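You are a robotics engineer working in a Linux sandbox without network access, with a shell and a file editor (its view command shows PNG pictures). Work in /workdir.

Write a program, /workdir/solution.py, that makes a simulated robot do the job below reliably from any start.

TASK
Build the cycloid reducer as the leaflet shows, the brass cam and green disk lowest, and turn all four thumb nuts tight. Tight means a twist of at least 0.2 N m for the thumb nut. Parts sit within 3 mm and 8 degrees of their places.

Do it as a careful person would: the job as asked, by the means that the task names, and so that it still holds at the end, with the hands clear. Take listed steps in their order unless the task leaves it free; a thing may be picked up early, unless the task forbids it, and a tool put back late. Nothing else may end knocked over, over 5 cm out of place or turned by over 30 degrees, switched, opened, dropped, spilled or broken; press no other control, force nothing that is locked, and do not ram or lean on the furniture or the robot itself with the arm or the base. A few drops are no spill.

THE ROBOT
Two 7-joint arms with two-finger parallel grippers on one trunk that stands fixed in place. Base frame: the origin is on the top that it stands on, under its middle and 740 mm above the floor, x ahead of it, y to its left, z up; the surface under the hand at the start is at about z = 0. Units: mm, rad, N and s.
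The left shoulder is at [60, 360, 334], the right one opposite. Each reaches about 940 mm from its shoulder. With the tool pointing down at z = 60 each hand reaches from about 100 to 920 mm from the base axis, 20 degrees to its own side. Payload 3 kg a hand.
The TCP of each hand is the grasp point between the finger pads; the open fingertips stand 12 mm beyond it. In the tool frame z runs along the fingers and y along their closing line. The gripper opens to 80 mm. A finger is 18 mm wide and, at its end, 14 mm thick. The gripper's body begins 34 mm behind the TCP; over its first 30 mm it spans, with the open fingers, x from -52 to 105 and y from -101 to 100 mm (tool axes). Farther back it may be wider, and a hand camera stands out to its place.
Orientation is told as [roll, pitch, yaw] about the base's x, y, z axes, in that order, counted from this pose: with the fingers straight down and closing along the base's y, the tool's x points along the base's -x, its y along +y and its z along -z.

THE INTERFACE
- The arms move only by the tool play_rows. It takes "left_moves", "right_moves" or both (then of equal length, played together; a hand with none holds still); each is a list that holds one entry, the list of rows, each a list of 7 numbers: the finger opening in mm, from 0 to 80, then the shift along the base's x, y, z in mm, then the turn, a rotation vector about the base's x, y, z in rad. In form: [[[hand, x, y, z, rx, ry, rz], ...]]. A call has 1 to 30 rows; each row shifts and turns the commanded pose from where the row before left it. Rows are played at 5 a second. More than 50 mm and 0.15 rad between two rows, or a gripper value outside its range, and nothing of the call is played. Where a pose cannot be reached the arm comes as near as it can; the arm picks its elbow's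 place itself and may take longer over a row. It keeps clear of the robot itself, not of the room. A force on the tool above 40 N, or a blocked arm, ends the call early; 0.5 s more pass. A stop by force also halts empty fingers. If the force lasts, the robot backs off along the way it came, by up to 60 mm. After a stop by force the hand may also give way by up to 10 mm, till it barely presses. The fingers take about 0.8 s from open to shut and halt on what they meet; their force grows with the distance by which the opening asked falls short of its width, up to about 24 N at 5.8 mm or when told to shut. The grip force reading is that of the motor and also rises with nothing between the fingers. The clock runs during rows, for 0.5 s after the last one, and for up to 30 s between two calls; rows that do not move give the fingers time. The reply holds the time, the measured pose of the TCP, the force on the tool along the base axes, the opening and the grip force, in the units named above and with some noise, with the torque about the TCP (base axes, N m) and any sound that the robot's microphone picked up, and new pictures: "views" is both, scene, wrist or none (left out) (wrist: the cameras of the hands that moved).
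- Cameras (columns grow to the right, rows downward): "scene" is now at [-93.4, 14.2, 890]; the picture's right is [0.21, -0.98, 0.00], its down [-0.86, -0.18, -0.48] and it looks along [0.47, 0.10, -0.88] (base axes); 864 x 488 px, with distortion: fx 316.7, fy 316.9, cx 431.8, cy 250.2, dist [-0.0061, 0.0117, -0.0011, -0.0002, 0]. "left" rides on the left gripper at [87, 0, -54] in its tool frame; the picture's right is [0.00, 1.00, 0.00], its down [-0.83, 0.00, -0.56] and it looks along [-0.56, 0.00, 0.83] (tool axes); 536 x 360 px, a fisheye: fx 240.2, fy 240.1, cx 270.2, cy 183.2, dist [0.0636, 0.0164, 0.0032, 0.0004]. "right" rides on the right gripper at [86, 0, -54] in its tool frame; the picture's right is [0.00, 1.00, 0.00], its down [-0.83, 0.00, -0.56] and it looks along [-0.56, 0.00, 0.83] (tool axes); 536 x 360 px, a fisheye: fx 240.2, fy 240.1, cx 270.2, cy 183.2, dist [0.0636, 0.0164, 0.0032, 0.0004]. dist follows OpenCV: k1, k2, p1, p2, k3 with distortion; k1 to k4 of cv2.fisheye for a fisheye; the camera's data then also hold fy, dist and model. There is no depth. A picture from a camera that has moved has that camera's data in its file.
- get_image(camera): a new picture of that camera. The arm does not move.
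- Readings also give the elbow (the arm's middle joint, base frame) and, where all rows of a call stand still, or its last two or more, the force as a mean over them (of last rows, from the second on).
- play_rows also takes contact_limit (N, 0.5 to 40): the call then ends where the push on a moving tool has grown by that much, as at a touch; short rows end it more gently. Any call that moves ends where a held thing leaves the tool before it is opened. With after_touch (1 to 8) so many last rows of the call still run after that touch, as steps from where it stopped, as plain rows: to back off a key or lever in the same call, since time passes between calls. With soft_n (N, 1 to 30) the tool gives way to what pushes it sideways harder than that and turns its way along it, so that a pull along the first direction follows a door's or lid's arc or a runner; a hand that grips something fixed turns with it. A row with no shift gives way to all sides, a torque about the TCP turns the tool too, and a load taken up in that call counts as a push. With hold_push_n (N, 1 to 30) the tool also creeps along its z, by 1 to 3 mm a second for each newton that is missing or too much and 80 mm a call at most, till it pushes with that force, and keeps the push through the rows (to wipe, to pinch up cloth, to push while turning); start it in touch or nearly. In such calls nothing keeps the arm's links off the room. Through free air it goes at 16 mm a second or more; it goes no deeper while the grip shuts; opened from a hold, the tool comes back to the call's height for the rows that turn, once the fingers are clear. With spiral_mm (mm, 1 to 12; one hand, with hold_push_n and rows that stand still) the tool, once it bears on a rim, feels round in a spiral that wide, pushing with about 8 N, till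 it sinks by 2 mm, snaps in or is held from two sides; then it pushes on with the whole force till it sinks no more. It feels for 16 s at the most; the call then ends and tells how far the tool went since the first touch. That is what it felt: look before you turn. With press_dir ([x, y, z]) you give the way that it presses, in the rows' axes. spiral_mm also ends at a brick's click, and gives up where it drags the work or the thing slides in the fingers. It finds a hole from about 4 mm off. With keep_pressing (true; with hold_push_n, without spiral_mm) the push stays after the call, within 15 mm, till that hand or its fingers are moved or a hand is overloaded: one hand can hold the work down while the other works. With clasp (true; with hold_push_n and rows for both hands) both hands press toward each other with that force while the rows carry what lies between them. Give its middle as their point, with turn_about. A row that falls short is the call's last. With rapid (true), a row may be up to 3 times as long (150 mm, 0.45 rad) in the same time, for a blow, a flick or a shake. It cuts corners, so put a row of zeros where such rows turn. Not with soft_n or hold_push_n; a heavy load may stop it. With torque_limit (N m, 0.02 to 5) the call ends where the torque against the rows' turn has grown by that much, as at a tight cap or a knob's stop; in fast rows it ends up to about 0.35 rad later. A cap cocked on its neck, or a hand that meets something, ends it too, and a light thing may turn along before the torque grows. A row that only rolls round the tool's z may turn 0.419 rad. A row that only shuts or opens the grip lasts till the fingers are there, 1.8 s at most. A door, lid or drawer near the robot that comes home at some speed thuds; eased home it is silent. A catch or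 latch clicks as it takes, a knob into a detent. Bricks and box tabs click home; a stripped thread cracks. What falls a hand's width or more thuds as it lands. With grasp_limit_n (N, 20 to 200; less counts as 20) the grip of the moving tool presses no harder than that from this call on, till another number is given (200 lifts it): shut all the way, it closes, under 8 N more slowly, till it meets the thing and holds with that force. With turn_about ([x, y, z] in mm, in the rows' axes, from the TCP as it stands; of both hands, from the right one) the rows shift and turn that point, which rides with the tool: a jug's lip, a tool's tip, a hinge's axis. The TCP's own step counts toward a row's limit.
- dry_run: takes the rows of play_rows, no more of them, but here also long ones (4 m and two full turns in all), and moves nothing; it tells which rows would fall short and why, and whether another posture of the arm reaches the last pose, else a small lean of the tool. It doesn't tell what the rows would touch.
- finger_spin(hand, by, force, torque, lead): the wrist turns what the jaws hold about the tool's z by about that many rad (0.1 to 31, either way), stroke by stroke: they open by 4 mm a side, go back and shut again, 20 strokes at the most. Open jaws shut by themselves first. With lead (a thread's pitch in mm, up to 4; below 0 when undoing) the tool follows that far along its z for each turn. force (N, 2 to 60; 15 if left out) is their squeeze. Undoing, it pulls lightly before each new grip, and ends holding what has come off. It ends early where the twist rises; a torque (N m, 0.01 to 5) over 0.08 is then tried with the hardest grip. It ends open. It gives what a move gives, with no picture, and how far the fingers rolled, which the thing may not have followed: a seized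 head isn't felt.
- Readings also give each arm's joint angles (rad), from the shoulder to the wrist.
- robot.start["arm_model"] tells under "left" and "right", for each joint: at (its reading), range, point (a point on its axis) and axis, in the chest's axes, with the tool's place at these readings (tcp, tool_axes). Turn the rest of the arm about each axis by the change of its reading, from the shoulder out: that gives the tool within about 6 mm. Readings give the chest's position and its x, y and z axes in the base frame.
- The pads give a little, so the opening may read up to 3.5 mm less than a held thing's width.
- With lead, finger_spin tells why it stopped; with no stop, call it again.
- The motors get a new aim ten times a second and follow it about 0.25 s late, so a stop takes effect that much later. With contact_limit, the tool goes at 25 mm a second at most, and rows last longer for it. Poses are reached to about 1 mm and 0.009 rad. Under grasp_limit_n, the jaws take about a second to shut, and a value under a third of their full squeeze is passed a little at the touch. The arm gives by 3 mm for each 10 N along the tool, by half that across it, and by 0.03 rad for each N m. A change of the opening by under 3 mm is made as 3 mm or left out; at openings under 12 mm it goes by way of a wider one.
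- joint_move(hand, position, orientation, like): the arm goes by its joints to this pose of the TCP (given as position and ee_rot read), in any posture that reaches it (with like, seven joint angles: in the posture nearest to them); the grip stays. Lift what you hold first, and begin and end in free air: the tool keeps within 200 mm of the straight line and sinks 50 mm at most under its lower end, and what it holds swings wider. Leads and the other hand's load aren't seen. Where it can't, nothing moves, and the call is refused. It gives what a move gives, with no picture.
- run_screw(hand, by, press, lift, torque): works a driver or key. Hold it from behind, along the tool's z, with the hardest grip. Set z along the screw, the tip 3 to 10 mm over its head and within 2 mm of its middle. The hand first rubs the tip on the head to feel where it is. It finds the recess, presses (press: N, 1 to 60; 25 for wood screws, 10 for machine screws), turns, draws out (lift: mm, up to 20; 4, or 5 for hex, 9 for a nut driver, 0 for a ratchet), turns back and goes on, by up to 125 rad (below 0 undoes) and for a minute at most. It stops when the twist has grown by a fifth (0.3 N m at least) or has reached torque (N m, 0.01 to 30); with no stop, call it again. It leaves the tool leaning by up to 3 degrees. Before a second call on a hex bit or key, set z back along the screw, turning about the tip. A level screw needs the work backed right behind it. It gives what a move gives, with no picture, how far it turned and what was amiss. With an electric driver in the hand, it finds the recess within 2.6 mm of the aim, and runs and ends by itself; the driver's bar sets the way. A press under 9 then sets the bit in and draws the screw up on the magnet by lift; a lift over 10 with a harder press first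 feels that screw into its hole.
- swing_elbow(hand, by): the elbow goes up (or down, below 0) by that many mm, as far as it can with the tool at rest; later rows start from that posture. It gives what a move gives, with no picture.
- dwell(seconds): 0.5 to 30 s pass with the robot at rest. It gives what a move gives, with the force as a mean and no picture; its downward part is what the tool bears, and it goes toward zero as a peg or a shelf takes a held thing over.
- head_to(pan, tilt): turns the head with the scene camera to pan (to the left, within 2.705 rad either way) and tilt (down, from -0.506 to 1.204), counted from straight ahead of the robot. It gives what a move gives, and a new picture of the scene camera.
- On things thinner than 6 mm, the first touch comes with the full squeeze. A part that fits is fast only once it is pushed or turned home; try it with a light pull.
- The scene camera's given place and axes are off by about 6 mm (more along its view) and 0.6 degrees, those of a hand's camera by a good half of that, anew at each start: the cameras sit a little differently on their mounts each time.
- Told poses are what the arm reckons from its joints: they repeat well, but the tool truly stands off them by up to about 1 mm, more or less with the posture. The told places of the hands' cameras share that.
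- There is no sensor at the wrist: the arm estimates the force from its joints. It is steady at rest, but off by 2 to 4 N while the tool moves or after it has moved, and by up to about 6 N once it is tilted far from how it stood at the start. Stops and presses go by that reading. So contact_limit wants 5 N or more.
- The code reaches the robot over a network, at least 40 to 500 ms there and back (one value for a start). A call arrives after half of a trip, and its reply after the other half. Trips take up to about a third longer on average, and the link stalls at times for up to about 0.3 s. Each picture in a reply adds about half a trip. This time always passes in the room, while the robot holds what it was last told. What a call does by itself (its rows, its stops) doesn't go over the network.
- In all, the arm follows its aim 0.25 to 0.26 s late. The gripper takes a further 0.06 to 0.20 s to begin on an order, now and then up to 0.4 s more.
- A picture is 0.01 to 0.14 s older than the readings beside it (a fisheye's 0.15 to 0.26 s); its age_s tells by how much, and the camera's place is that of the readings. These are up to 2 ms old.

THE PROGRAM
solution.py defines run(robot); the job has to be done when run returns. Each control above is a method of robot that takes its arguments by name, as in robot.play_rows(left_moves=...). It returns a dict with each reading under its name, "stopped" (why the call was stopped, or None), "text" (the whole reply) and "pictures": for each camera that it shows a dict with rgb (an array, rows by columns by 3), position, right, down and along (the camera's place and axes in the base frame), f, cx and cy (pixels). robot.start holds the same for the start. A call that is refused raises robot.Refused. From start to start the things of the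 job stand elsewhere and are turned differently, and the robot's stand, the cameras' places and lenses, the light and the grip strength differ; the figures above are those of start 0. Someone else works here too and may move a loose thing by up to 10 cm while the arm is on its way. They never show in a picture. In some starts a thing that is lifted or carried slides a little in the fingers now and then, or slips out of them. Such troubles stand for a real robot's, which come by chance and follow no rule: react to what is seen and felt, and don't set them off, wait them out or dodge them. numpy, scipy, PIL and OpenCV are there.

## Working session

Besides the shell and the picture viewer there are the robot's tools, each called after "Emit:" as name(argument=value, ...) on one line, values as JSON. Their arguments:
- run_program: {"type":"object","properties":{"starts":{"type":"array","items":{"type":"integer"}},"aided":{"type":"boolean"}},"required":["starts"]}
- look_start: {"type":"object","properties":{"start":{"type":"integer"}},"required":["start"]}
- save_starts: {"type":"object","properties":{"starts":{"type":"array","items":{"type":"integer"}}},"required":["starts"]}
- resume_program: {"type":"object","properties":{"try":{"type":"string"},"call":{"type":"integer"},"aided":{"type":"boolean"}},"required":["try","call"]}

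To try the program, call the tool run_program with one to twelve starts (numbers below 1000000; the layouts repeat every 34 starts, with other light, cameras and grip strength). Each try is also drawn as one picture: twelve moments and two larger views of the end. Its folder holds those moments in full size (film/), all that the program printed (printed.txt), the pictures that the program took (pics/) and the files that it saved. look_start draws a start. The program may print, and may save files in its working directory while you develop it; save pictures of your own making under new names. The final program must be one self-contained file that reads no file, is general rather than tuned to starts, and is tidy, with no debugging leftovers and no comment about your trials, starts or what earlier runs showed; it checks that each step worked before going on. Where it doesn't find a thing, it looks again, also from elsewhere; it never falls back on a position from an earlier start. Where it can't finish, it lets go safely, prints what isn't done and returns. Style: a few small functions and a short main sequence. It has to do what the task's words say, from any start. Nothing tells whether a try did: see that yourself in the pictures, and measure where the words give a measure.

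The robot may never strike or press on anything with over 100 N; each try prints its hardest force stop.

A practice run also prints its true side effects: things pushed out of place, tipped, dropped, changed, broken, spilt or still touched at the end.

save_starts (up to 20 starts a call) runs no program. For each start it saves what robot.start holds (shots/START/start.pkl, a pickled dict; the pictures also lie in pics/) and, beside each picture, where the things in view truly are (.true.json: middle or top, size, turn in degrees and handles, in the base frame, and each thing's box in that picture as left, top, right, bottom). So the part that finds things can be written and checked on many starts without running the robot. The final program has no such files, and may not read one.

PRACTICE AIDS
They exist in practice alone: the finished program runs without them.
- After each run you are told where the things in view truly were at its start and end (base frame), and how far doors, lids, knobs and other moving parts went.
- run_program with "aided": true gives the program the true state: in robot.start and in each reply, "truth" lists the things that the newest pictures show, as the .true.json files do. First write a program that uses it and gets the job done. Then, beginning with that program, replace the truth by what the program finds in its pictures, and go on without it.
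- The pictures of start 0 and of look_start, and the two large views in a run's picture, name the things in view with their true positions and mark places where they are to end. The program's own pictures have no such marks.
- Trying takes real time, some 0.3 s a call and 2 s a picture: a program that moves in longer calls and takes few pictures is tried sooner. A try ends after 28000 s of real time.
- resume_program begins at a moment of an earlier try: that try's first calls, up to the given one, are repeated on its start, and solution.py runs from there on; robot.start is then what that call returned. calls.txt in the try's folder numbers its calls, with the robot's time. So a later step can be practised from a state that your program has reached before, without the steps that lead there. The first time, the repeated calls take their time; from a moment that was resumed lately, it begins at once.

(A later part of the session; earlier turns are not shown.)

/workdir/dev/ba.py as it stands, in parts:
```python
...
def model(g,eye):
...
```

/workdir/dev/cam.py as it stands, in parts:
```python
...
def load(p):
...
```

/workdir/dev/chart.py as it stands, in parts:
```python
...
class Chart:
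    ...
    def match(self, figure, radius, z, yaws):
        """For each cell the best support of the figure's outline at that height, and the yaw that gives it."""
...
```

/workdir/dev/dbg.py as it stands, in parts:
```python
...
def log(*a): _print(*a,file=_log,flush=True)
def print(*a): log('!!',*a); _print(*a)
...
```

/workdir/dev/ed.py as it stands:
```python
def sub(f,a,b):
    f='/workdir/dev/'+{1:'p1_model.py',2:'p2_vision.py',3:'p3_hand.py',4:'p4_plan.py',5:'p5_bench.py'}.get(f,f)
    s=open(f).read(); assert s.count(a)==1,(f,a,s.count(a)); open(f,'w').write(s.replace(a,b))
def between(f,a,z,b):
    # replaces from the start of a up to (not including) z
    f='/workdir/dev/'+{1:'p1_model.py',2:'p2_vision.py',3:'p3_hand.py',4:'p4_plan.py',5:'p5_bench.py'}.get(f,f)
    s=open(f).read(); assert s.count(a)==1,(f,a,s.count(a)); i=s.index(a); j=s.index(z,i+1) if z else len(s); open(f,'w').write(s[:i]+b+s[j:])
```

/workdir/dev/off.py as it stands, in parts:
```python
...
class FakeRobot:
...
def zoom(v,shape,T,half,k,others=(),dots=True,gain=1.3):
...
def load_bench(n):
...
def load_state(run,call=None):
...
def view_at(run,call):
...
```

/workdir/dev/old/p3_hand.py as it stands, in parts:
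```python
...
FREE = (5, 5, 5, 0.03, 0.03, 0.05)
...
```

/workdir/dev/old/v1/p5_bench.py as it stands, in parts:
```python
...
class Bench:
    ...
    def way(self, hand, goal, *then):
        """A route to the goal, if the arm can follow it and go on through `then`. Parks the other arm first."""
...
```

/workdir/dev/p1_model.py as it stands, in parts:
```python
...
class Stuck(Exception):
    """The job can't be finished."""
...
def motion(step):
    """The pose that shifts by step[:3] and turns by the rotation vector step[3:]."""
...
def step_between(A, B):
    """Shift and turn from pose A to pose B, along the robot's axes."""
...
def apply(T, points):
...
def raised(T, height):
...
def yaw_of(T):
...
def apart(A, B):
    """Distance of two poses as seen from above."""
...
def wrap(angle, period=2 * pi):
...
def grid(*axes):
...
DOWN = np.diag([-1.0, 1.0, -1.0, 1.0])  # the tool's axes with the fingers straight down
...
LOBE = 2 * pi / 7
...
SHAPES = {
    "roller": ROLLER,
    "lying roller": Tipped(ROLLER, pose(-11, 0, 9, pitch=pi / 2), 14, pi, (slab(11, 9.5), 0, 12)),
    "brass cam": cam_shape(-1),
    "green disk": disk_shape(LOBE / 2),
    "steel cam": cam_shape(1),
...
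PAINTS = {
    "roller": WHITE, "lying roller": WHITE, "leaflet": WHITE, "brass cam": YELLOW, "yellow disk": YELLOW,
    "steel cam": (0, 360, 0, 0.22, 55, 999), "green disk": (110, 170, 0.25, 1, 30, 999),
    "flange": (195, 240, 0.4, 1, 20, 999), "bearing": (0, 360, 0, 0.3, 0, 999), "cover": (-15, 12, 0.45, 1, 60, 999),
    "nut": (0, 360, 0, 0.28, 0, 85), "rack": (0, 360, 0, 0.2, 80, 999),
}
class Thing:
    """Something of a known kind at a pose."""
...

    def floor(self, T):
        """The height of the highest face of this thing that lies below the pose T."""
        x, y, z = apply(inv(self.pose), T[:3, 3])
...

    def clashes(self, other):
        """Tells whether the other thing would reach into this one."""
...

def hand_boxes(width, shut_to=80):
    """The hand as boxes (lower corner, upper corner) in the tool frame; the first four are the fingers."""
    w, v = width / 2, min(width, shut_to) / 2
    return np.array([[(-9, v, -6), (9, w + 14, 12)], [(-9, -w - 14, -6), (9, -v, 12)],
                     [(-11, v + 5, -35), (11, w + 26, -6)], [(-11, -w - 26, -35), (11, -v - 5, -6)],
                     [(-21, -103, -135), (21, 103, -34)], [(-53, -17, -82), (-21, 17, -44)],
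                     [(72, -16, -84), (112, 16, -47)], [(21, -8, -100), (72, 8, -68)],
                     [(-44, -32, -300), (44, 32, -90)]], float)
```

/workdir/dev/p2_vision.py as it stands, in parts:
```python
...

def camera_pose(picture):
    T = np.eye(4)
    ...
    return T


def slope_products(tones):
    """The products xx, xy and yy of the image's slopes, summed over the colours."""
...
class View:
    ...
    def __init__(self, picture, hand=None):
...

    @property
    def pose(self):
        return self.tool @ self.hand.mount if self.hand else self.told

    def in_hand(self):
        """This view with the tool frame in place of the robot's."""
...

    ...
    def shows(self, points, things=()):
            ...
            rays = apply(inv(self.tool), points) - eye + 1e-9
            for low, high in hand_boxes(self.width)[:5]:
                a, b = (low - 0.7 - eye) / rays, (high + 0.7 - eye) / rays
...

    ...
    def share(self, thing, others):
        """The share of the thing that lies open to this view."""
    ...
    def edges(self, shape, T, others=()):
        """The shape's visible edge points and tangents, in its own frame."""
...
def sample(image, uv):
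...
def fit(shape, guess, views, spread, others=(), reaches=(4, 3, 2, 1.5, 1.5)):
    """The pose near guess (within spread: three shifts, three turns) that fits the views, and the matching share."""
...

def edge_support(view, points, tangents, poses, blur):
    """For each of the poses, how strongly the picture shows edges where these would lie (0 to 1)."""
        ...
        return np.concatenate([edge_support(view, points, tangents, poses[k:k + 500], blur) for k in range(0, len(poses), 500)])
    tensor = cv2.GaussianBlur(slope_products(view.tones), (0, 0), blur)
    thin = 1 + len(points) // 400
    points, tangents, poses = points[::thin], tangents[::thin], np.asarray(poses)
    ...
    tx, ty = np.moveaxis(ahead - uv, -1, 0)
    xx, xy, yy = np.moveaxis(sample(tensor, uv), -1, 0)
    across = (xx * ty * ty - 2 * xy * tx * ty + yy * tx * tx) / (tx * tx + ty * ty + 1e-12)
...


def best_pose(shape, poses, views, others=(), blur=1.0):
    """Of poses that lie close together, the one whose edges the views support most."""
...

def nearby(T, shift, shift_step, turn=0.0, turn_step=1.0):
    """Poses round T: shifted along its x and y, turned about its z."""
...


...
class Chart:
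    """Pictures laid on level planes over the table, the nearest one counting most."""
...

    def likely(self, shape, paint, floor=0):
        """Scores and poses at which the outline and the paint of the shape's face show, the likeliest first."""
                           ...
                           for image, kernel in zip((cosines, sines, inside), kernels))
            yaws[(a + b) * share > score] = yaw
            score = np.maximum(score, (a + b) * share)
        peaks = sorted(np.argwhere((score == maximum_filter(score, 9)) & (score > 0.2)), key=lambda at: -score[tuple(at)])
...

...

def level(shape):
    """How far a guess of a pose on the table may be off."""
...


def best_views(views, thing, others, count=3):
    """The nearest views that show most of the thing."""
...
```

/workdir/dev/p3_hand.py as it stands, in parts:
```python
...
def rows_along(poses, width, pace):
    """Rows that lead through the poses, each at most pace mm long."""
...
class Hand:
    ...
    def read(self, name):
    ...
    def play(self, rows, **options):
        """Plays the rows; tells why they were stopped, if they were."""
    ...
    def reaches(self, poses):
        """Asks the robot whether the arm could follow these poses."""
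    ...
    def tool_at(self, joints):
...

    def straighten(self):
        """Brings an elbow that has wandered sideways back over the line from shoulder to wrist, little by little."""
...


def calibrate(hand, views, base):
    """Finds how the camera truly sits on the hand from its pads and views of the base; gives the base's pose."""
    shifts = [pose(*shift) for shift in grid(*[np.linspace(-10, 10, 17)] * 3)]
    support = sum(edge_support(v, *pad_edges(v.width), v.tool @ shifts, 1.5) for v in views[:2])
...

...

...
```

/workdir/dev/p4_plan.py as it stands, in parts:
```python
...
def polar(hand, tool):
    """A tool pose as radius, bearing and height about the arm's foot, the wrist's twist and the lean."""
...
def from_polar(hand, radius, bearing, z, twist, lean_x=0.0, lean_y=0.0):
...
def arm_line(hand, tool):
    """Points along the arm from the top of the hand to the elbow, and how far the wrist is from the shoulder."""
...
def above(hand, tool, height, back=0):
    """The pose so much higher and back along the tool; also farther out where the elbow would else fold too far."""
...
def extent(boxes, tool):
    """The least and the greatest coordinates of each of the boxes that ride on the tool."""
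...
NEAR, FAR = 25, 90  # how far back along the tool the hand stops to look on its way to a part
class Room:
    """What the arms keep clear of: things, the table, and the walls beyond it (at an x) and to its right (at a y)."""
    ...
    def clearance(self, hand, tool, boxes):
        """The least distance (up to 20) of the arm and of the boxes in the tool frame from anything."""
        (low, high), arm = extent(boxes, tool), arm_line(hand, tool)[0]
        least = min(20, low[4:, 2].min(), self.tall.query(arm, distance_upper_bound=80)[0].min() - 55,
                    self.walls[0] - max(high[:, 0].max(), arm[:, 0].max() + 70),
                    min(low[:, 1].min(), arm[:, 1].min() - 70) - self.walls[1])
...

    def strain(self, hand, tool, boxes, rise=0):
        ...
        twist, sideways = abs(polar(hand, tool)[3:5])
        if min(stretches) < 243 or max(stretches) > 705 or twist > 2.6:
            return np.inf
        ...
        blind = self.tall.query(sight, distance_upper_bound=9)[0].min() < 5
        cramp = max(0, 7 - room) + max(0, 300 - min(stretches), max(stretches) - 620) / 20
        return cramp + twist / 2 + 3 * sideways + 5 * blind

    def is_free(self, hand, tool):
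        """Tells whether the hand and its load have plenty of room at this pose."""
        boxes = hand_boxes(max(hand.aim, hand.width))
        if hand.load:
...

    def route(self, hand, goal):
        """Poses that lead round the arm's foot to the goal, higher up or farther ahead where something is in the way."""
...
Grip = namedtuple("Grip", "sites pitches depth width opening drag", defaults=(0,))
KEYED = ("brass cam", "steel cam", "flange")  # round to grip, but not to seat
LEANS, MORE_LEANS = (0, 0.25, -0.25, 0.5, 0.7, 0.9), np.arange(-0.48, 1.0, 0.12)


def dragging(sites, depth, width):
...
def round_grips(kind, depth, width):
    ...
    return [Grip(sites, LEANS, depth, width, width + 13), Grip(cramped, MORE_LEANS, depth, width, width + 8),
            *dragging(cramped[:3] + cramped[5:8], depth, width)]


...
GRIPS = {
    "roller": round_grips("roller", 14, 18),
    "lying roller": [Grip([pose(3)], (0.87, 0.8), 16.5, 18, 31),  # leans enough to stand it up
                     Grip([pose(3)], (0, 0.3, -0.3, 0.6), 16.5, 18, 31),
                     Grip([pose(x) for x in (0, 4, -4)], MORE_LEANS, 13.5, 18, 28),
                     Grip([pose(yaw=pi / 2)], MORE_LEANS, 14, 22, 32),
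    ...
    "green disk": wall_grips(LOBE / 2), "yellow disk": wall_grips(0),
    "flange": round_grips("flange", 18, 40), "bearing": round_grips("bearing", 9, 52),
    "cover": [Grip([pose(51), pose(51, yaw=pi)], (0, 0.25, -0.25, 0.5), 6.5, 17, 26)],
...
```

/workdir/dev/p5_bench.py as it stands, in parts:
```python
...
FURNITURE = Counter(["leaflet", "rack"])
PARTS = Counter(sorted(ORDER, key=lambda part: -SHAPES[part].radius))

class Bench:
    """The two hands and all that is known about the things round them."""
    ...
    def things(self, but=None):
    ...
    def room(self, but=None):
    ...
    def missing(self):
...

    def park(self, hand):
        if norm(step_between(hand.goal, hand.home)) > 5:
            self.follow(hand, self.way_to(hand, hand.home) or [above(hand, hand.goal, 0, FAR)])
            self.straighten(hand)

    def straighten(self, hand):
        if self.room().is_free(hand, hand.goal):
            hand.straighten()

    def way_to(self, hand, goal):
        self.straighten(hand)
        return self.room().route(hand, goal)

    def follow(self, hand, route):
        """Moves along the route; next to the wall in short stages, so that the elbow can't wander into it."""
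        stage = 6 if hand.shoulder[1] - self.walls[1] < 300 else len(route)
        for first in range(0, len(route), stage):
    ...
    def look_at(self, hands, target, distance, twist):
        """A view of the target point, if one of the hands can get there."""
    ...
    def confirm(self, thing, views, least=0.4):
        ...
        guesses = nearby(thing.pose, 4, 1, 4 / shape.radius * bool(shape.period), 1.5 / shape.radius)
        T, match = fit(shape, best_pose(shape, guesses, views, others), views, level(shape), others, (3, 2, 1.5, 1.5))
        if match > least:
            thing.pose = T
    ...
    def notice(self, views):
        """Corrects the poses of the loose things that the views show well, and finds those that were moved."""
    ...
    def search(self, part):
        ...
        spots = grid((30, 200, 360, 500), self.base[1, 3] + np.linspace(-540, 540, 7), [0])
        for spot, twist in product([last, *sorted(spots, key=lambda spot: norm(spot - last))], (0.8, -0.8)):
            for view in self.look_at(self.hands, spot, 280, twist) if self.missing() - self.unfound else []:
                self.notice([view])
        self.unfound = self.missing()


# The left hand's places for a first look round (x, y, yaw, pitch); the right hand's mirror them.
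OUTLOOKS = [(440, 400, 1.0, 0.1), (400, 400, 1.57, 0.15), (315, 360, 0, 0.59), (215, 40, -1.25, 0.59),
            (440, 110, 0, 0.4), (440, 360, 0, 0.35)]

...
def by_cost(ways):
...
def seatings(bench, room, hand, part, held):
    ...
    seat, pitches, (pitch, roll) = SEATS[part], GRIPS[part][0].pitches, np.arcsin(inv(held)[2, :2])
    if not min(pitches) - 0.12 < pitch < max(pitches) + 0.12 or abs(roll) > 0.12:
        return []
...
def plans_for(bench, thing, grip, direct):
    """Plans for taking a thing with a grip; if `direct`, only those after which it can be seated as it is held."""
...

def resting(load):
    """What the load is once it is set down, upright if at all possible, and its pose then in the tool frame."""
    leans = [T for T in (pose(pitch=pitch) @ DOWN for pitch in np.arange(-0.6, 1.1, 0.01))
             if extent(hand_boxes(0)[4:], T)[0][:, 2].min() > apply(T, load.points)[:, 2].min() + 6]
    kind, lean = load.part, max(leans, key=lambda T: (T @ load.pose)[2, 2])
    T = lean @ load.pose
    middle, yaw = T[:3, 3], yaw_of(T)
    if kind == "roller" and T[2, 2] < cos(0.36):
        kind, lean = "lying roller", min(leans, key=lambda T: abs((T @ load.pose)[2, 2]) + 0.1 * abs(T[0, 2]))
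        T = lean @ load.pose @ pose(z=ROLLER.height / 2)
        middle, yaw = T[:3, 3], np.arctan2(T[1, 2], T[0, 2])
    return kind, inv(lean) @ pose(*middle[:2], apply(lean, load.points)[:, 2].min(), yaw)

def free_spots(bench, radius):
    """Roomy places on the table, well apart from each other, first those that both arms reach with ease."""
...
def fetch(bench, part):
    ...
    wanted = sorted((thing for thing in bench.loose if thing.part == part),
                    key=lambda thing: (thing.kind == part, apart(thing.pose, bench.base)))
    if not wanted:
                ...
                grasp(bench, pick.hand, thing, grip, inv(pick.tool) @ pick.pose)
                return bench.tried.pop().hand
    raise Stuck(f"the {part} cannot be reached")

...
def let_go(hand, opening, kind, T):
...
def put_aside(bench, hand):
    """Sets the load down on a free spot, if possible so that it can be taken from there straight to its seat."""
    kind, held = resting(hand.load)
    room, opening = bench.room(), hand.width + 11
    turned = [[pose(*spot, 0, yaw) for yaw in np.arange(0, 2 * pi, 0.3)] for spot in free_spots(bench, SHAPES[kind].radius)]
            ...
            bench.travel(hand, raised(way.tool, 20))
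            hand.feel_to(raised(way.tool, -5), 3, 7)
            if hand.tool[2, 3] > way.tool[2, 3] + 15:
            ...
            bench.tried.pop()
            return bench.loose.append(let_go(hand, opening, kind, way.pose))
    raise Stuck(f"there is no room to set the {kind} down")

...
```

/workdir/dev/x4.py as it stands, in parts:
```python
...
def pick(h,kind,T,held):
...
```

```bash
cd /workdir/dev; cat > t_x.py <<'E'
from off import *
B=load_state('040_start2',78); print(B.base[:3,3])
h=B.hands[0]; h.goal=from_polar(h,*polar(h,h.goal)); print(h.goal[:3,3],B.hands[1].goal[:3,3])
th=min(B.loose,key=lambda t:norm(t.pose[:2,3]-(204,-112)))
tool=from_polar(h,492.6,np.radians(-73.1),22.8,np.radians(-106.9),np.radians(13.5),np.radians(-25.3))
h.aim=31; room=B.room(); 
for start in (h.goal,h.home):
    h.goal=start
    R=room.route(h,above(h,tool,10,FAR))
    for A,C in zip([h.goal]+R,R):
        s=step_between(A,C)
        cl=[]
        for k in (.25,.5,.75,1):
            T=A.copy(); T[:3,3]+=k*s[:3]; T[:3,:3]=Rotation.from_rotvec(k*s[3:]).as_matrix()@A[:3,:3]; cl.append(room.clearance(h,T,hand_boxes(31)))
        print(C[:3,3],np.array(cl))
    print()
E
python3 t_x.py | tail -42; sed -n 88,91p ../runs/040_start2/calls.txt; dev=1; grep -n "press_in  r .311.6" -B8 -A8 ../runs/040_start14/log.txt | cut -c1-200
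```

```text
[ 249.94 -126.7   145.58] [20. 20. 20. 20.]
[ 245.04 -124.35  143.59] [20. 20. 20. 20.]
[ 240.18 -121.95  141.6 ] [20. 20. 20. 20.]
[ 235.37 -119.5   139.61] [20. 20. 20. 20.]
[ 230.59 -117.01  137.62] [20. 20. 20. 20.]
[ 225.87 -114.48  135.63] [20. 20. 20. 20.]
[ 221.19 -111.9   133.65] [20. 20. 20. 20.]
[ 216.55 -109.29  131.66] [20. 20. 20. 20.]
[ 211.96 -106.63  129.67] [20. 20. 20. 20.]
[ 207.42 -103.92  127.68] [20. 20. 20. 20.]
[ 202.92 -101.18  125.69] [20. 20. 20. 20.]
[198.47 -98.4  123.7 ] [20. 20. 20. 20.]
[194.07 -95.58 121.71] [20. 20. 20. 20.]
[189.71 -92.71 119.72] [20. 20. 20. 20.]
[185.4  -89.81 117.73] [20. 20. 20. 20.]
[181.14 -86.87 175.74] [20. 20. 20. 20.]
[176.93 -83.89 173.75] [20.   19.64 17.55 16.  ]
[172.77 -80.88 171.76] [14.78 14.09 14.07 14.8 ]
[172.77 -80.88 111.76] [14.21 14.26 14.21 14.21]

[499.85 332.21 538.66] [20. 20. 20. 20.]
[497.95 304.54 517.31] [20. 20. 20. 20.]
[494.31 277.   495.97] [20. 20. 20. 20.]
[488.93 249.7  474.62] [20. 20. 20. 20.]
[481.84 222.75 453.28] [20. 20. 20. 20.]
[473.06 196.25 431.93] [20. 20. 20. 20.]
[462.61 170.32 410.59] [20. 20. 20. 20.]
[450.52 145.05 389.24] [20. 20. 20. 20.]
[436.86 120.56 367.9 ] [20. 20. 20. 20.]
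[421.65  96.94 346.55] [20. 20. 20. 20.]
[404.96  74.28 325.21] [20. 20. 20. 20.]
[386.86  52.68 303.86] [20. 20. 20. 20.]
[367.39  32.23 282.52] [20. 20. 20. 20.]
[346.65  13.01 261.17] [20. 20. 20. 20.]
[324.71  -4.89 239.83] [20. 20. 20. 20.]
[301.64 -21.4  218.48] [20. 20. 20. 20.]
[277.55 -36.45 197.14] [20. 20. 20. 20.]
[252.52 -49.98 175.8 ] [20. 20. 20. 20.]
[226.64 -61.93 154.45] [20. 20. 20. 20.]
[200.03 -72.25 133.11] [20. 20. 20. 20.]
[172.77 -80.88 111.76] [20.   20.   17.02 14.21]

88 182.9 s play_rows
89 193.7 s play_rows
90 196.2 s play_rows
91 197.9 s joint_move
264-    feel_to [ 0.  -0.2 14.5  0.2 -0.1 -0.2] r [308.6 -52.5 111.4] F [-0.3 -1.3  1.5] w 29.3 el 12 l changed by as much as was asked; the commanded pose now lies on the row's line, as far along as 
265-    press_in  r [311.1 -52.9 105.1] F [-1.3 -1.2  0.5] w 29.3 el 13 2 (right hand): it sank and bears again, or is held from two sides; the commanded pose is now the measured one
266-    pic 314 right
267-    fit inspect brass cam 0.87 [ 0.1 -0.3  0.4  2.1 -1.1  1.3] at [-6.2 -0.2 17.6]
268-    best_of inspect brass cam [39]/79
269-    fit inspect brass cam 0.87 [ 0.   0.1  0.1  0.6 -0.3  1.2] at [-6.2 -0.2 17.5]
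270-    fit true_seat BASE 0.60 [-0.6 -0.5  0.1  0.   0.1 -0.2] at [309.4 -49.7  -0.2]
271-    feel_to [ 0.  -0.  15.3 -0.  -0.   0.2] r [309.8 -52.8 111.7] F [-1.  -2.5  0.6] w 29.3 el 13 l changed by as much as was asked; the commanded pose now lies on the row's line, as far along as 
272:    press_in  r [311.6 -53.4  94.4] F [-0.6 -0.8  1.1] w 29.3 el 16 ol passed its limit at 40 N (the readings are from after the stop); the commanded pose is now the measured one
273-    pic 320 right
274-    best_of check_seat brass cam [0]/7
275-    fit check_seat brass cam 0.90 [-0.2 -0.   1.3  1.  -0.5  0. ] at [309.6 -52.6  79.1]
276-  > install GREEN DISK call 320
277-  > grasp right green disk [309.4 169.7  -0. ] polar [611.9  63.3  17.   15.1   0.   -0. ] call 322
278-    pic 326 right
279-    feel_to [ 0.   0.3 -1.2  0.1  0.2  0. ] r [ 335.9  185.6   50.8] F [-0.8 -0.8  1.6] w 46.4 el 32 
280-    pic 328 right
```

```bash
cd /workdir/dev; python3 t_x.py | head -34 | awk 'NR<4 || NR%3==0'; grep -n "" ../runs/040_start2/log.txt | sed -n 52,66p | cut -c1-200; sed -n 1,12p ../runs/040_start2/printed.txt
```

```text
[ 310.16 -149.74    0.02]
[ 306.63 -149.5   167.47] [ 500.  -360.1  560. ]
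[ 301.28 -147.67  165.48] [20. 20. 20. 20.]
[ 285.45 -141.89  159.51] [20. 20. 20. 20.]
[ 269.98 -135.67  153.54] [20. 20. 20. 20.]
[ 254.89 -129.01  147.57] [20. 20. 20. 20.]
[ 240.18 -121.95  141.6 ] [20. 20. 20. 20.]
[ 225.87 -114.48  135.63] [20. 20. 20. 20.]
[ 211.96 -106.63  129.67] [20. 20. 20. 20.]
[198.47 -98.4  123.7 ] [20. 20. 20. 20.]
[185.4  -89.81 117.73] [20. 20. 20. 20.]
[172.77 -80.88 171.76] [14.78 14.09 14.07 14.8 ]
[499.85 332.21 538.66] [20. 20. 20. 20.]
52:    fit confirm<discover roller 0.59 [-0. -0. -0. -0. -0. -0.] at [ 473.5 -180.    -0. ]
53:    fit confirm<discover roller 0.59 [-0.3 -0.3  0.   0.  -0.  -0. ] at [ 169.2 -317.3    0. ]
54:    fit confirm<discover roller 0.59 [ 0.1 -0.5  0.   0.   0.  -0. ] at [ 258.6 -281.     0. ]
55:    fit confirm<discover roller 0.46 [ 0.9 -0.3 -0.  -0.  -0.   0. ] at [ 516.9 -253.8   -0. ]
56:  < survey cpu 27
57:  > install ROLLER call 78
58:    pic 81 left
59:    pic 84 left
60:    fit confirm<discover nut 1.00 [-0.2  0.2 -0.  -0.  -0.   0. ] at [ 464.1 -240.2   -0. ]
61:  > grasp left roller [ 204.5 -112.7    0. ] polar [ 492.6  -73.1   22.8 -106.9   13.5  -25.3] call 86
62:    move FAILED <follow l [ 236.5 -103.3  135.5] F [-1.3  0.8  3.8] w 31.0 el 15 ol passed its limit at 40 N (the readings are from after the stop); the commanded pose is now the measured one
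63:!! Trying again: the left hand did not get to its place.
64:  > install ROLLER call 88
65:    joint_move left [0.0, -0.337, 0.0, 1.841, -0.002, 1.635, -0.002] None
66:  > grasp right roller [ 204.5 -112.7    0. ] polar [286.9  60.1  22.8  29.9 -27.7   7.5] call 93
Trying again: the left hand did not get to its place.
Trying again: the part slipped out of the fingers.
Not done: the roller cannot be reached. Still to fit: roller, brass cam, green disk, steel cam, yellow disk, flange, bearing, cover, nut, nut, nut, nut. No nut is tight yet.
calls 321 cpu 110
```

```bash
cd /workdir/dev; cat > t_x.py <<'E'
from off import *
B,v=view_at('040_start2',84)
h=B.hands[0]; h.goal=v.tool; print(h.goal[:3,3],polar(h,h.goal))
tool=from_polar(h,492.6,np.radians(-73.1),22.8,np.radians(-106.9),np.radians(13.5),np.radians(-25.3))
h.aim=31; room=B.room(); 
R=room.route(h,above(h,tool,10,FAR)); rows=0
for A,C in zip([h.goal]+R,R):
    s=step_between(A,C); rows+=len(rows_along([A,C],31,49))
    cl=[]
    for k in (.25,.5,.75,1):
        T=A.copy(); T[:3,3]+=k*s[:3]; T[:3,:3]=Rotation.from_rotvec(k*s[3:]).as_matrix()@A[:3,:3]; cl.append(room.clearance(h,T,hand_boxes(31)))
    print(rows,C[:3,3],np.array(cl),polar(h,C)[3:])
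E
python3 t_x.py | tail -42
```

```text
[ 371.3  -120.39  175.82] [572.3   -1.   175.82  -0.92   0.    -0.  ]
2 [ 340.24 -119.83  166.67] [20. 20. 20. 20.] [-1.05  0.04 -0.06]
4 [ 309.93 -117.45  157.52] [20. 20. 20. 20.] [-1.18  0.07 -0.12]
6 [ 280.45 -113.32  148.37] [20. 20. 20. 20.] [-1.31  0.11 -0.18]
8 [ 251.91 -107.52  139.21] [14.98  8.39  2.52  0.09] [-1.44  0.15 -0.25]
10 [ 224.39 -100.12  130.06] [-0.42 -0.71  1.76  8.19] [-1.56  0.18 -0.31]
12 [197.99 -91.21 120.91] [14.28 19.31 20.   20.  ] [-1.69  0.22 -0.37]
14 [172.77 -80.88 111.76] [20.   19.6  15.52 14.21] [-1.82  0.26 -0.43]
```

```bash
cd /workdir/dev; mkdir -p old/v4; cp p[1-5]_*.py old/v4/; free -m; nproc; python3 - <<'E'
from ed import *
# finger boxes
between(1,'def hand_boxes','                     [(-21, -103','''def hand_boxes(width, shut_to=80):
    """The hand as boxes (lower corner, upper corner) in the tool frame; the first six are the fingers."""
    w, v = width / 2, min(width, shut_to) / 2
    return np.array([[(-9, v, -6), (9, w + 14, 12)], [(-9, -w - 14, -6), (9, -v, 12)],
                     [(-11, v + 5, -14), (11, w + 20, -6)], [(-11, -w - 20, -14), (11, -v - 5, -6)],
                     [(-11, v + 5, -35), (11, w + 26, -14)], [(-11, -w - 26, -35), (11, -v - 5, -14)],
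''')
sub(2,'hand_boxes(self.width)[:5]','hand_boxes(self.width)[:7]')
sub(4,'''        least = min(20, low[4:, 2].min(), self.tall.query(arm, distance_upper_bound=80)[0].min() - 55,
''','''        if low[:, 2].min() < 0.5:
            return low[:, 2].min()
        least = min(20, low[6:, 2].min(), arm[:, 2].min() - 65, self.tall.query(arm, distance_upper_bound=80)[0].min() - 55,
''')
sub(5,'hand_boxes(0)[4:]','hand_boxes(0)[6:]')
sub(4,'boxes = hand_boxes(max(hand.aim, hand.width))','boxes = hand_boxes(max(hand.aim, hand.width), 0)')
sub(4,'''        cramp = max(0, 7 - room) + max(0, 300 - min(stretches), max(stretches) - 620) / 20
        return cramp + twist / 2 + 3 * sideways + 5 * blind''','''        cramp = max(0, 7 - room) + 3 / room + max(0, 300 - min(stretches), max(stretches) - 620) / 20
        return cramp + twist / 2 + 10 * max(0, twist - 2.3) + 3 * sideways + 5 * blind''')
sub(5,'''                return bench.tried.pop().hand
''','''                return pick.hand
''')
sub(5,'''            bench.tried.pop()
''','')
sub(5,'raised(way.tool, -5), 3, 7','raised(way.tool, -1.5), 3, 7')
between(3,'    def straighten(self):','\n\ndef calibrate','''    def shift_joints(self, tool, like):
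        """Goes by the joints to the tool pose, in the posture nearest to `like`; tells whether that went well."""
        turns = Rotation.from_matrix((tool @ DOWN)[:3, :3]).as_euler("xyz")
        with suppress(self.robot.Refused):
            self.reading = self.robot.joint_move(hand=self.side, position=tool[:3, 3].tolist(), orientation=turns.tolist(),
                                                 like=like.tolist())
            self.goal = self.tool
            return not self.reading["stopped"]
        return False

    def easier(self, joints, tool, limit):
        """The joints, within the limit of the given ones, that reach the tool pose with elbow and wrist least askew."""
        low, high = np.clip([joints - limit, joints + limit], *np.transpose(self.model["range"]))
        return least_squares(lambda q: np.r_[step_between(self.tool_at(q), tool) * (0.1, 0.1, 0.1, 30, 30, 30), q[2], q[4] / 2],
                             np.clip(joints, low, high), bounds=(low, high)).x

    def straighten(self):
        """Brings an elbow that has wandered sideways back over the line from shoulder to wrist, little by little."""
        tool, before = self.tool, np.inf
        for least in (0.25, 0.1, 0.1, 0.1, 0.1, 0.1):
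            joints = np.array(self.read("joint angles"))
            better = self.easier(joints, tool, 0.45)
            if min(abs(better - joints).max(), abs(joints - before).max()) < least or not self.shift_joints(tool, better):
                return
            before = joints

    def unwind(self):
        """Goes up as far as it can and then home by the joints, whatever the posture."""
        self.play(rows_along([self.goal, raised(self.goal, max(0, 400 - self.goal[2, 3]))], self.aim, 30), contact_limit=15)
        self.goal = self.tool
        if self.goal[2, 3] > 200:
            self.shift_joints(self.home, self.easier(np.array(self.model["at"]), self.home, 3))
''')
between(5,'    def park(self, hand):','    def straighten','''    def park(self, hand):
        """Takes the hand home; tells whether it was away."""
        if norm(step_between(hand.goal, hand.home)) < 5:
            return False
        with suppress(Failed):
            route = self.way_to(hand, hand.home)
            if route and hand.reaches(route):
                self.follow(hand, route)
        if norm(step_between(hand.goal, hand.home)) > 5:
            hand.unwind()
        self.straighten(hand)
        return True

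''')
sub(5,'''    raise Stuck(f"the {part} cannot be reached")''','''    raise (Failed if any([bench.park(hand) for hand in bench.hands]) else Stuck)(f"the {part} cannot be reached")''')
E
cat > t_x.py <<'E'
from off import *
import re
B=Bench(FakeRobot(7))
for h in B.hands: print(h.model['at'], h.easier(np.array(h.model['at']),h.home,3))
for s in (7,34,35,2):
  for l in open(f'/workdir/runs/040_start{s}/log.txt'):
    m=re.match(r' +joint_move (\w+) (\[.*\])',l)
    if m:
        h=B.hands[m[1]=='right']; q=np.array(eval(m[2])); T=h.tool_at(q); t=time.time(); b=h.easier(q,T,.45)
        if abs(b-q).max()>.25 and abs(q[2])<.2: print(s,q,b,norm(step_between(h.tool_at(b),T)).round(2),round(time.time()-t,2))
E
python3 t_x.py | head -40
```

```text
               total        used        free      shared  buff/cache   available
Mem:            3984         317        3722          13         138        3667
Swap:              0           0           0
2
[-0.10751, 0.56584, 1.0664, 1.71095, -0.53023, 1.1877, 1.10148] [ 0.   -0.33 -0.    1.84  0.    1.64  0.  ]
[-0.50091, -0.54384, 0.00785, 2.61503, 0.00471, 1.07076, -0.4962] [-0.   -0.33 -0.    1.84  0.    1.64 -0.  ]
7 [ 0.73  0.44 -0.04  2.36 -2.31 -0.34  1.2 ] [ 1.02  0.45 -0.38  2.44 -1.96 -0.43  0.86] 0.47 0.04
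7 [ 0.35  0.14  0.15  2.29 -2.82 -0.57  2.04] [ 0.59  0.13 -0.11  2.3  -2.75 -0.58  1.96] 0.57 0.02
```

```bash
cd /workdir/dev; python3 - <<'E'
from ed import *
between(5,'        with suppress(Failed):\n            route = self.way_to(hand, hand.home)','        if norm(step_between(hand.goal, hand.home)) > 5','''        with suppress(Failed):
            self.follow(hand, self.way_to(hand, hand.home) or [])
''')
sub(5,'stage = 6 if hand.shoulder[1] - self.walls[1] < 300 else len(route)','stage = 6 if hand.shoulder[1] - self.walls[1] < 300 else 99')
# vision
sub(2,'''    tensor = cv2.GaussianBlur(slope_products(view.tones), (0, 0), blur)
''','')
sub(2,'sample(tensor, uv)','sample(blurred_slopes(view, blur), uv)')
sub(2,'''def edge_support(''','''@lru_cache(3)
def blurred_slopes(view, blur):
    return cv2.GaussianBlur(slope_products(view.tones), (0, 0), blur)


def edge_support(''')
sub(2,'''def nearby(''','''def any_pose(shape, middle, tilts, views, others):
    """The pose near a point, and tilted about as much as one of the tilts, that fits the views best; and its match."""
    random, centre = np.random.default_rng(0), pose(z=shape.height / 2)

    def shifted(T, span, blur):
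        poses, support = np.tile(T, (216, 1, 1)), 0
        poses[:, :3, 3] += grid(*[np.linspace(-span, span, 6)] * 3)
        for view in views:
            points, tangents = view.edges(shape, T @ inv(centre), others)
            thin = 1 + len(points) // 100
            support += edge_support(view, points[::thin], tangents[::thin], poses @ inv(centre), blur) * np.sqrt(len(points))
        return support.max(), poses[support.argmax()]

    poses = [pose(*middle, random.uniform(-pi, pi), random.choice(tilts)) @ pose(yaw=random.uniform(-pi, pi)) for _ in range(80)]
    for span, blur, turn in ((10, 3, 0.15), (5, 2, 0.15), (2.5, 1.5, 0.07)):
        poses = [T @ motion(random.normal(0, (0, 0, 0, turn, turn, turn * 30 / shape.radius))) for T in poses for _ in range(3)]
        poses = [T for _, T in sorted((shifted(T, span, blur) for T in poses), key=lambda found: -found[0])[:24]]
    return max((fit(shape, T @ inv(centre), views, FREE, others) for T in poses[:8]), key=lambda found: found[1])


def nearby(''')
sub(2,'def likely(self, shape, paint, floor=0):','def likely(self, shape, paint, floor=0, lenience=0):')
sub(2,'''            yaws[(a + b) * share > score] = yaw
            score = np.maximum(score, (a + b) * share)''','''            yaws[(a + b + lenience) * share > score] = yaw
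            score = np.maximum(score, (a + b + lenience) * share)''')
between(2,'def level(shape):','def best_views','')
sub(2,'''def camera_pose(''','''FREE = 3, 3, 3, 0.1, 0.1, 0.1  # how far a guess may be off for a thing that does not lie flat


def camera_pose(''')
sub(1,'''    def floor(self, T):''','''    @property
    def flat(self):
        return self.pose[2, 2] > 0.9995

    def floor(self, T):''')
sub(5,'''        T, match = fit(shape, best_pose(shape, guesses, views, others), views, level(shape), others, (3, 2, 1.5, 1.5))
''','''        spread = (5, 5, 0.05, 0.001, 0.001, 0.1 if shape.period else 0.001) if thing.flat else FREE
        T, match = fit(shape, best_pose(shape, guesses, views, others), views, spread, others, (3, 2, 1.5, 1.5))
''')
between(5,'        for spot, twist in product([last,','        self.unfound = self.missing()','''        traces = []
        for spot in [last, *sorted(spots, key=lambda spot: norm(spot - last))]:
            views = []
            for twist in (0.8, -0.8):
                for view in self.look_at(self.hands, spot, 280, twist) if self.missing() - self.unfound else []:
                    self.notice([view])
                    views.append(view)
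            traces += self.traces(part, views) if views and self.missing()[part] else []
            traces = self.hunt(part, traces, 3 if spot is last else 0)
        self.hunt(part, traces, 6)
''')
sub(5,'''

# The left hand's places''','''
    def traces(self, part, views):
        """Scores and points at which something of the part's colour and roughly its outline shows, and nothing known."""
        chart, known = Chart(views, self.things(), 2), cKDTree(Room(self.things(), self.walls).points)
        sightings = [(score, T[:3, 3] + (0, 0, floor + SHAPES[kind].height / 2))
                     for kind, floor in product(PAINTS, (5, 85, 105)) if kind.endswith(part)
                     for score, T in chart.likely(SHAPES[kind], PAINTS[kind], floor, 0.4)]
        return [(score, spot) for score, spot in sightings if norm(spot[:2] - self.base[:2, 3]) < (750 if spot[2] < 80 else 100)
                and spot[0] < self.walls[0] - 30 and known.query(spot)[0] > 3]

    def hunt(self, part, traces, count):
        """Looks closely at the likeliest traces, as the part may lie tilted or overturned; gives the other traces."""
        for _ in range(count):
            if traces and self.missing()[part]:
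                spot = max(traces, key=lambda trace: trace[0])[1]
                traces = [trace for trace in traces if norm(trace[1] - spot) > 30]
                views = [view for twist in (-1.3, 0, 1.3) for view in self.look_at(self.hands, spot, 200, twist)]
                if len(views) > 1:
                    T, match = any_pose(SHAPES[part], spot, TILTS.get(part, (0, 0.25, 0.5, pi / 2)), views, self.things())
                    if match > 0.5 and not any(other.clashes(Thing(part, T)) for other in self.things()):
                        self.loose.append(Thing(part, T))
        return traces


# The left hand's places''')
sub(5,'''PARTS = Counter(''','''TILTS = {"flange": (0.2, 1.4, 2.1, pi), "roller": (0.2, 1.2, 1.5)}  # at which they are likely to come to rest after a fall
PARTS = Counter(''')
sub(5,'key=lambda thing: (thing.kind == part, apart(thing.pose, bench.base)))','key=lambda thing: (thing.flat, thing.kind == part, apart(thing.pose, bench.base)))')
# grips
sub(4,'''            *dragging(cramped[:3] + cramped[5:8], depth, width)]''','''            *dragging(cramped[:3] + cramped[5:8], depth, width), Grip(cramped, STEEP_LEANS, min(depth, 14), width, width + 13)]''')
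sub(4,'''LEANS, MORE_LEANS = (0, 0.25, -0.25, 0.5, 0.7, 0.9), np.arange(-0.48, 1.0, 0.12)''','''LEANS, MORE_LEANS = (0, 0.25, -0.25, 0.5, 0.7, 0.9), np.arange(-0.48, 1.0, 0.12)
STEEP_LEANS = -0.6, -0.72, -0.84, 1.1, 1.25, 1.4, 1.6  # for a part that has fallen on its side''')
sub(4,'''    "flange": round_grips("flange", 18, 40), "bearing": round_grips("bearing", 9, 52),''','''    "flange": [*round_grips("flange", 18, 40),  # the last one is by its rim, for when its pins point up
               Grip([pose(0, 0, 49.5, yaw, pi) for yaw in np.arange(0, LOBE, 0.2)], LEANS, 25, 74, 80)],
    "bearing": round_grips("bearing", 9, 52),''')
sub(5,'''    if not min(pitches) - 0.12 < pitch < max(pitches) + 0.12 or abs(roll) > 0.12:''','''    if not min(pitches) - 0.12 < pitch < max(pitches) + 0.12 or abs(roll) > 0.12 or held[2, 2] > 0:''')
between(5,'def resting(load):','def free_spots','''def resting(load):
    """The pose, in the tool frame, of the spot below the load as it is set down: upright if possible, else on its side."""
    leans = [T for T in (pose(pitch=pitch) @ DOWN for pitch in np.arange(-0.6, 1.1, 0.01))
             if (extent(hand_boxes(0), T)[0][:, 2] - apply(T, load.points)[:, 2].min() > [1] * 6 + [6] * 5).all()]
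    lean = max(leans or [DOWN], key=lambda T: (T @ load.pose)[2, 2])
    if (lean @ load.pose)[2, 2] < cos(0.55 * np.arctan(2 * load.shape.radius / load.shape.height)):
        lean = min(leans or [DOWN], key=lambda T: abs((T @ load.pose)[2, 2]) + 0.1 * abs(T[0, 2]))
    return inv(lean) @ pose(*apply(lean, load.middle)[:2], apply(lean, load.points)[:, 2].min(), yaw_of(lean @ load.pose))


''')
sub(5,'''    kind, held = resting(hand.load)
''','''    kind, held = hand.load.kind, resting(hand.load)
''')
sub(5,'''            return bench.loose.append(let_go(hand, opening, kind, way.pose))
''','''            upright = (inv(held) @ hand.load.pose)[2, 2] > 0.99  # else it has to be looked for once it has settled
            return bench.loose.extend([let_go(hand, opening, kind, way.pose)] * int(upright))
''')
E
cat > t_hunt.py <<'E'
from off import *
ims=[]
for run,part,calls in (('040_start33','flange',(464,467,470,473)),('040_start34','green disk',(373,376))):
    V=[view_at(run,c) for c in calls]; B=V[0][0]; V=[v for _,v in V]
    t=time.time(); tr=sorted(B.traces(part,V[:2]),key=lambda t:-t[0]); print(run,B.missing(),[(round(s,2),p.round()) for s,p in tr[:8]],time.time()-t)
    th=Thing(part,pose(*tr[0][1])); V=[v for v in V if v.share(th,B.things())>.5]
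    t=time.time(); T,m=any_pose(SHAPES[part],tr[0][1],TILTS.get(part,(0,.25,.5,pi/2)),V,B.things()); print(len(V),m,Thing(part,T).middle,np.arccos(T[2,2]),time.time()-t)
    ims+=[zoom(v,SHAPES[part],T,60,3) for v in (V*2)[:2]]
    th=Thing(part,T); B.loose.append(th)
    for h in B.hands: h.goal=h.home
    for i,g in enumerate(GRIPS[part]):
        t=time.time(); P=plans_for(B,th,g,False); print(i,len(P),[(round(p.cost,1),p.picks[0].hand.side,polar(p.picks[0].hand,p.picks[0].tool)) for p in P[:2]],len(plans_for(B,th,g,True)) if i==0 else '',round(time.time()-t,1))
cv2.imwrite('/workdir/pics/a.png',np.hstack(ims))
E
python3 t_hunt.py
```

```text
040_start33 Counter({'flange': 1}) [(np.float32(0.63), array([468.,  24.,  30.])), (np.float32(0.28), array([446.,  40.,  30.]))] 1.668548822402954
3 0.5411994149195515 [467.58  19.75  25.53] 3.1328528383825214 11.475136756896973
0 0 [] 0 0.2
1 0 []  0.4
2 0 []  0.2
3 0 []  0.2
4 0 []  0.2
5 59 [(np.float64(2.1), 'left', array([531.09,  -0.7 ,  37.28,   1.07,   0.01,   0.01])), (np.float64(2.1), 'right', array([557.08,   0.75,  37.28,  -1.05,   0.01,  -0.01]))]  1.8
040_start34 Counter({'green disk': 1}) [(np.float32(1.28), array([394., 436.,  10.])), (np.float32(0.24), array([420., 434.,  10.])), (np.float32(0.23), array([392., 462.,  10.]))] 1.725487232208252
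2 0.7793946449359721 [394.91 436.4   11.62] 0.12848605289261714 6.92359185218811
0 2 [(np.float64(2.2), 'left', array([366.31,   0.29,  21.06,  -0.07,  -0.13,   0.02])), (np.float64(3.4), 'left', array([360.56,   0.16,  27.18,   1.4 ,  -0.13,   0.  ]))] 2 0.2
1 12 [(np.float64(4.5), 'left', array([335.36,   0.14,  27.39,   0.49,  -0.02,   0.39])), (np.float64(4.6), 'left', array([366.95,   0.28,  20.7 ,  -0.09,   0.18,   0.28]))]  0.4
```

View /workdir/pics/a.png

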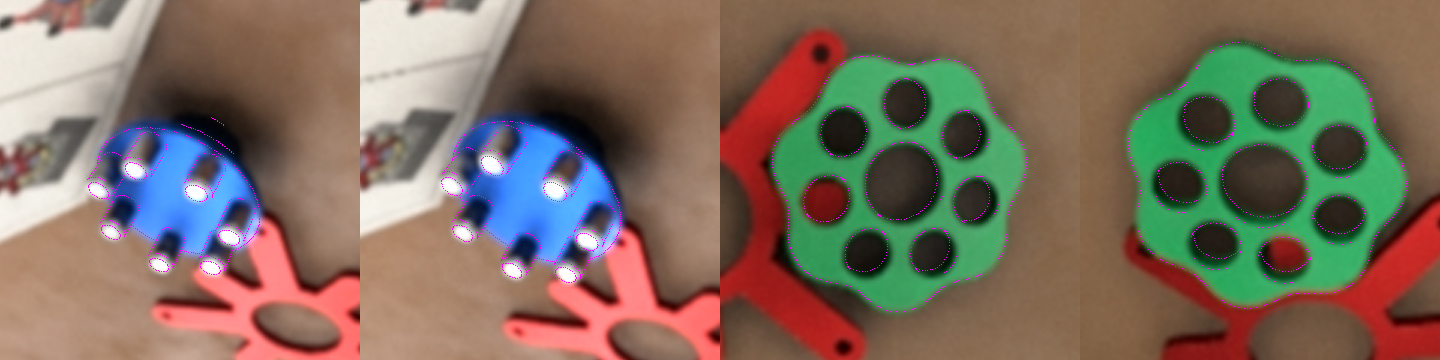

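```bash
cd /workdir/dev
python3 - <<'E'
from ed import *
sub(4,'if min(stretches) < 243 or','if min(stretches) < 226 or')
sub(4,'''        return cramp + twist / 2''','''        return cramp + max(0, 245 - min(stretches)) + twist / 2''')
E
cat > t_near.py <<'E'
from off import *
for a in sys.argv[1:]:
    n,x,y=map(int,a.split(',')); B=load_bench(n); th=min(B.loose,key=lambda t:norm(t.pose[:2,3]-(x,y)))
    B.loose=[t for t in B.loose if t.part!='roller' or t is th]; print(n,th.kind,th.pose[:3,3],yaw_of(th.pose),'base',B.base[:2,3])
    F=min((h.shoulder for h in B.hands),key=lambda s:norm(s-(x,y)))
    for i,g in enumerate(GRIPS[th.kind]):
        P=plans_for(B,th,g,False); W=[w for p in P for w in p.picks]; print(' grip',i,len(P),len(W),Counter(w.hand.side for w in W))
        for w in by_cost([w for w in W if norm(w.hand.shoulder-F)<1])[:5]:
            T=w.tool; d=T[:2,3]-F; cam=apply(T,grid([72,112],[-16,0,16],[-84,-47])); body=apply(T,grid([-21,21],np.linspace(-103,103,21),[-34]))
            print('    %.1f r %.0f pitch %.2f cam %.2f st %.0f camr %.0f bodyr %.0f'%(w.cost,norm(d),np.arcsin(T[2,0]),wrap(np.arctan2(T[1,0],T[0,0])-np.arctan2(d[1],d[0])),arm_line(w.hand,T)[1],norm(cam[:,:2]-F,axis=1).min(),norm(body[:,:2]-F,axis=1).min()))
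E
python3 t_near.py 2,169,-318 13,165,-401 18,141,-232 18,174,-298
```

```text
2 roller [ 169.05 -318.12   -0.02] -1.7764907448574355e-06 base [ 308.77 -149.85]
 grip 0 2 3 Counter({'right': 2, 'left': 1})
    17.0 r 119 pitch 0.90 cam 2.59 st 245 camr 83 bodyr 115
    23.9 r 118 pitch 0.90 cam 2.39 st 238 camr 84 bodyr 101
 grip 1 20 81 Counter({'left': 81})
 grip 2 23 47 Counter({'left': 46, 'right': 1})
    18.5 r 121 pitch 0.84 cam -3.08 st 241 camr 81 bodyr 132
 grip 3 22 61 Counter({'left': 61})
 grip 4 0 0 Counter()
13 lying roller [ 164.79 -400.88   -0.  ] -0.3435646328525888 base [ 308.98 -149.98]
 grip 0 0 0 Counter()
 grip 1 0 0 Counter()
 grip 2 0 0 Counter()
 grip 3 0 0 Counter()
 grip 4 1 1 Counter({'right': 1})
    17.1 r 123 pitch 0.84 cam -2.89 st 243 camr 80 bodyr 130
 grip 5 1 1 Counter({'right': 1})
    19.1 r 121 pitch 0.84 cam 2.94 st 242 camr 80 bodyr 130
 grip 6 0 0 Counter()
 grip 7 0 0 Counter()
18 roller [ 141.43 -231.87   -0.  ] 2.9603127080349263e-06 base [ 260.26 -199.3 ]
 grip 0 0 0 Counter()
 grip 1 0 0 Counter()
 grip 2 0 0 Counter()
 grip 3 0 0 Counter()
 grip 4 0 0 Counter()
18 bearing [ 174.17 -297.84   -0.05] 1.6051162783435124e-06 base [ 260.26 -199.3 ]
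 grip 0 0 0 Counter()
 grip 1 0 0 Counter()
 grip 2 0 0 Counter()
 grip 3 0 0 Counter()
 grip 4 0 0 Counter()
```

```bash
cd /workdir/dev; ls bench | wc -l; cat > t_x.py <<'E'
from off import *
for n in range(34):
    B=load_bench(n)
    for t in B.loose:
        for h in B.hands:
            r=norm(t.pose[:2,3]-h.shoulder)
            if r<175: print(n,t.kind,t.pose[:3,3].round(),'r %.0f'%r,'base',B.base[:2,3].round())
E
python3 t_x.py; python3 t_exh.py 2,169,-318 13,165,-401 18,141,-232 18,174,-298 2>&1 | cut -c1-260
```

```text
33
2 roller centre 42 26 | (np.float64(1.9), 'l', -0.44, 0, -2.64, -1, 14, array([ 171., -317.,   29.])) (np.float64(2.0), 'l', -0.47, 0, -2.69, -1, 10, array([ 169., -318.,   25.])) | (np.float64(2.6), 'l', -0.42, 0.36, -2.92, -1, 12, array([ 169., -319.,   35.]
2 roller inner 52 36 | (np.float64(1.4), 'l', -0.41, 0, -2.33, -1, 13, array([ 186., -341.,   28.])) (np.float64(1.8), 'l', -0.34, 0, -2.36, -1, 14, array([ 185., -342.,   28.])) | (np.float64(1.1), 'l', -0.32, 0.05, -2.39, -1, 11, array([ 192., -344.,   28.])
2 roller outer 120 67 | (np.float64(1.7), 'l', -0.32, 0, 3.1, 1, 15, array([ 166., -252.,   29.])) (np.float64(2.0), 'l', -0.38, 0, -2.38, -1, 15, array([ 214., -367.,   30.])) | (np.float64(0.7), 'l', -0.25, 0.2, -2.42, -1, 4, array([ 216., -370.,   28.]))
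13 lying roller centre 12 7 | (np.float64(7.9), 'r', 0.92, 0, -0.27, 1, 12, array([ 167., -401.,   26.])) (np.float64(8.4), 'r', 0.93, 0, -0.03, 1, 12, array([ 168., -401.,   26.])) | (np.float64(6.5), 'r', 0.9, 0.38, 0.74, -1, 10, array([ 172., -394.,   31.])
13 lying roller inner 34 12 | (np.float64(7.6), 'r', 0.93, 0, -0.58, 1, 12, array([ 154., -424.,   26.])) (np.float64(10.4), 'r', 0.94, 0, -0.57, -1, 10, array([ 182., -382.,   25.])) | (np.float64(5.1), 'l', -0.42, 0.22, -3.02, -1, 6, array([ 172., -428.,   3
13 lying roller outer 70 49 | (np.float64(3.5), 'l', -0.21, 0, 2.72, 1, 11, array([ 194., -338.,   25.])) (np.float64(3.9), 'l', -0.29, 0, 2.74, 1, 6, array([ 187., -335.,   20.])) | (np.float64(4.7), 'l', -0.34, -0.05, 2.71, 1, 4, array([ 197., -333.,   21.])
18 roller centre 0 0 | |
18 roller inner 3 3 | (np.float64(8.3), 'l', 0.09, 0, 0.32, -1, 10, array([ 127., -207.,   22.])) (np.float64(8.3), 'l', -0.06, 0, 0.29, -1, 15, array([ 134., -205.,   28.])) |
18 roller outer 55 41 | (np.float64(0.4), 'l', -0.06, -0.0, -2.38, 1, 5, array([  90., -180.,   18.])) (np.float64(0.5), 'l', 0.02, 0, -2.41, 1, 11, array([  99., -182.,   24.])) | (np.float64(0.7), 'l', 0.02, -0.08, -2.07, 1, 12, array([  80., -195.,   28.]))
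18 bearing centre 0 0 | |
18 bearing inner 0 0 | |
18 bearing outer 4 1 | (np.float64(14.4), 'l', 0.35, 0, -1.57, -1, 5, array([ 257., -292.,   20.])) | (np.float64(2.0), 'l', -0.21, 0.31, -2.63, -1, 5, array([ 212., -373.,   34.]))
18 bearing wall 0 0 | |
18 bearing bore 0 0 | |
18 bearing bore_far 0 0 | |Traceback (most recent call last):
  File "/workdir/dev/t_x.py", line 3, in <module>
    B=load_bench(n)
  File "/workdir/dev/off.py", line 54, in load_bench
    B=Bench(FakeRobot(n%34)); fx,lo,B.base,B.walls=pickle.load(open(f'/workdir/dev/bench/bench{n}.pkl','rb'))[:4]; B.fixed=[Thing(*x) for x in fx]; B.loose=[Thing(*x) for x in lo]
                                                               ~~~~^^^^^^^^^^^^^^^^^^^^^^^^^^^^^^^^^^^^^^^^^
FileNotFoundError: [Errno 2] No such file or directory: '/workdir/dev/bench/bench0.pkl'
```

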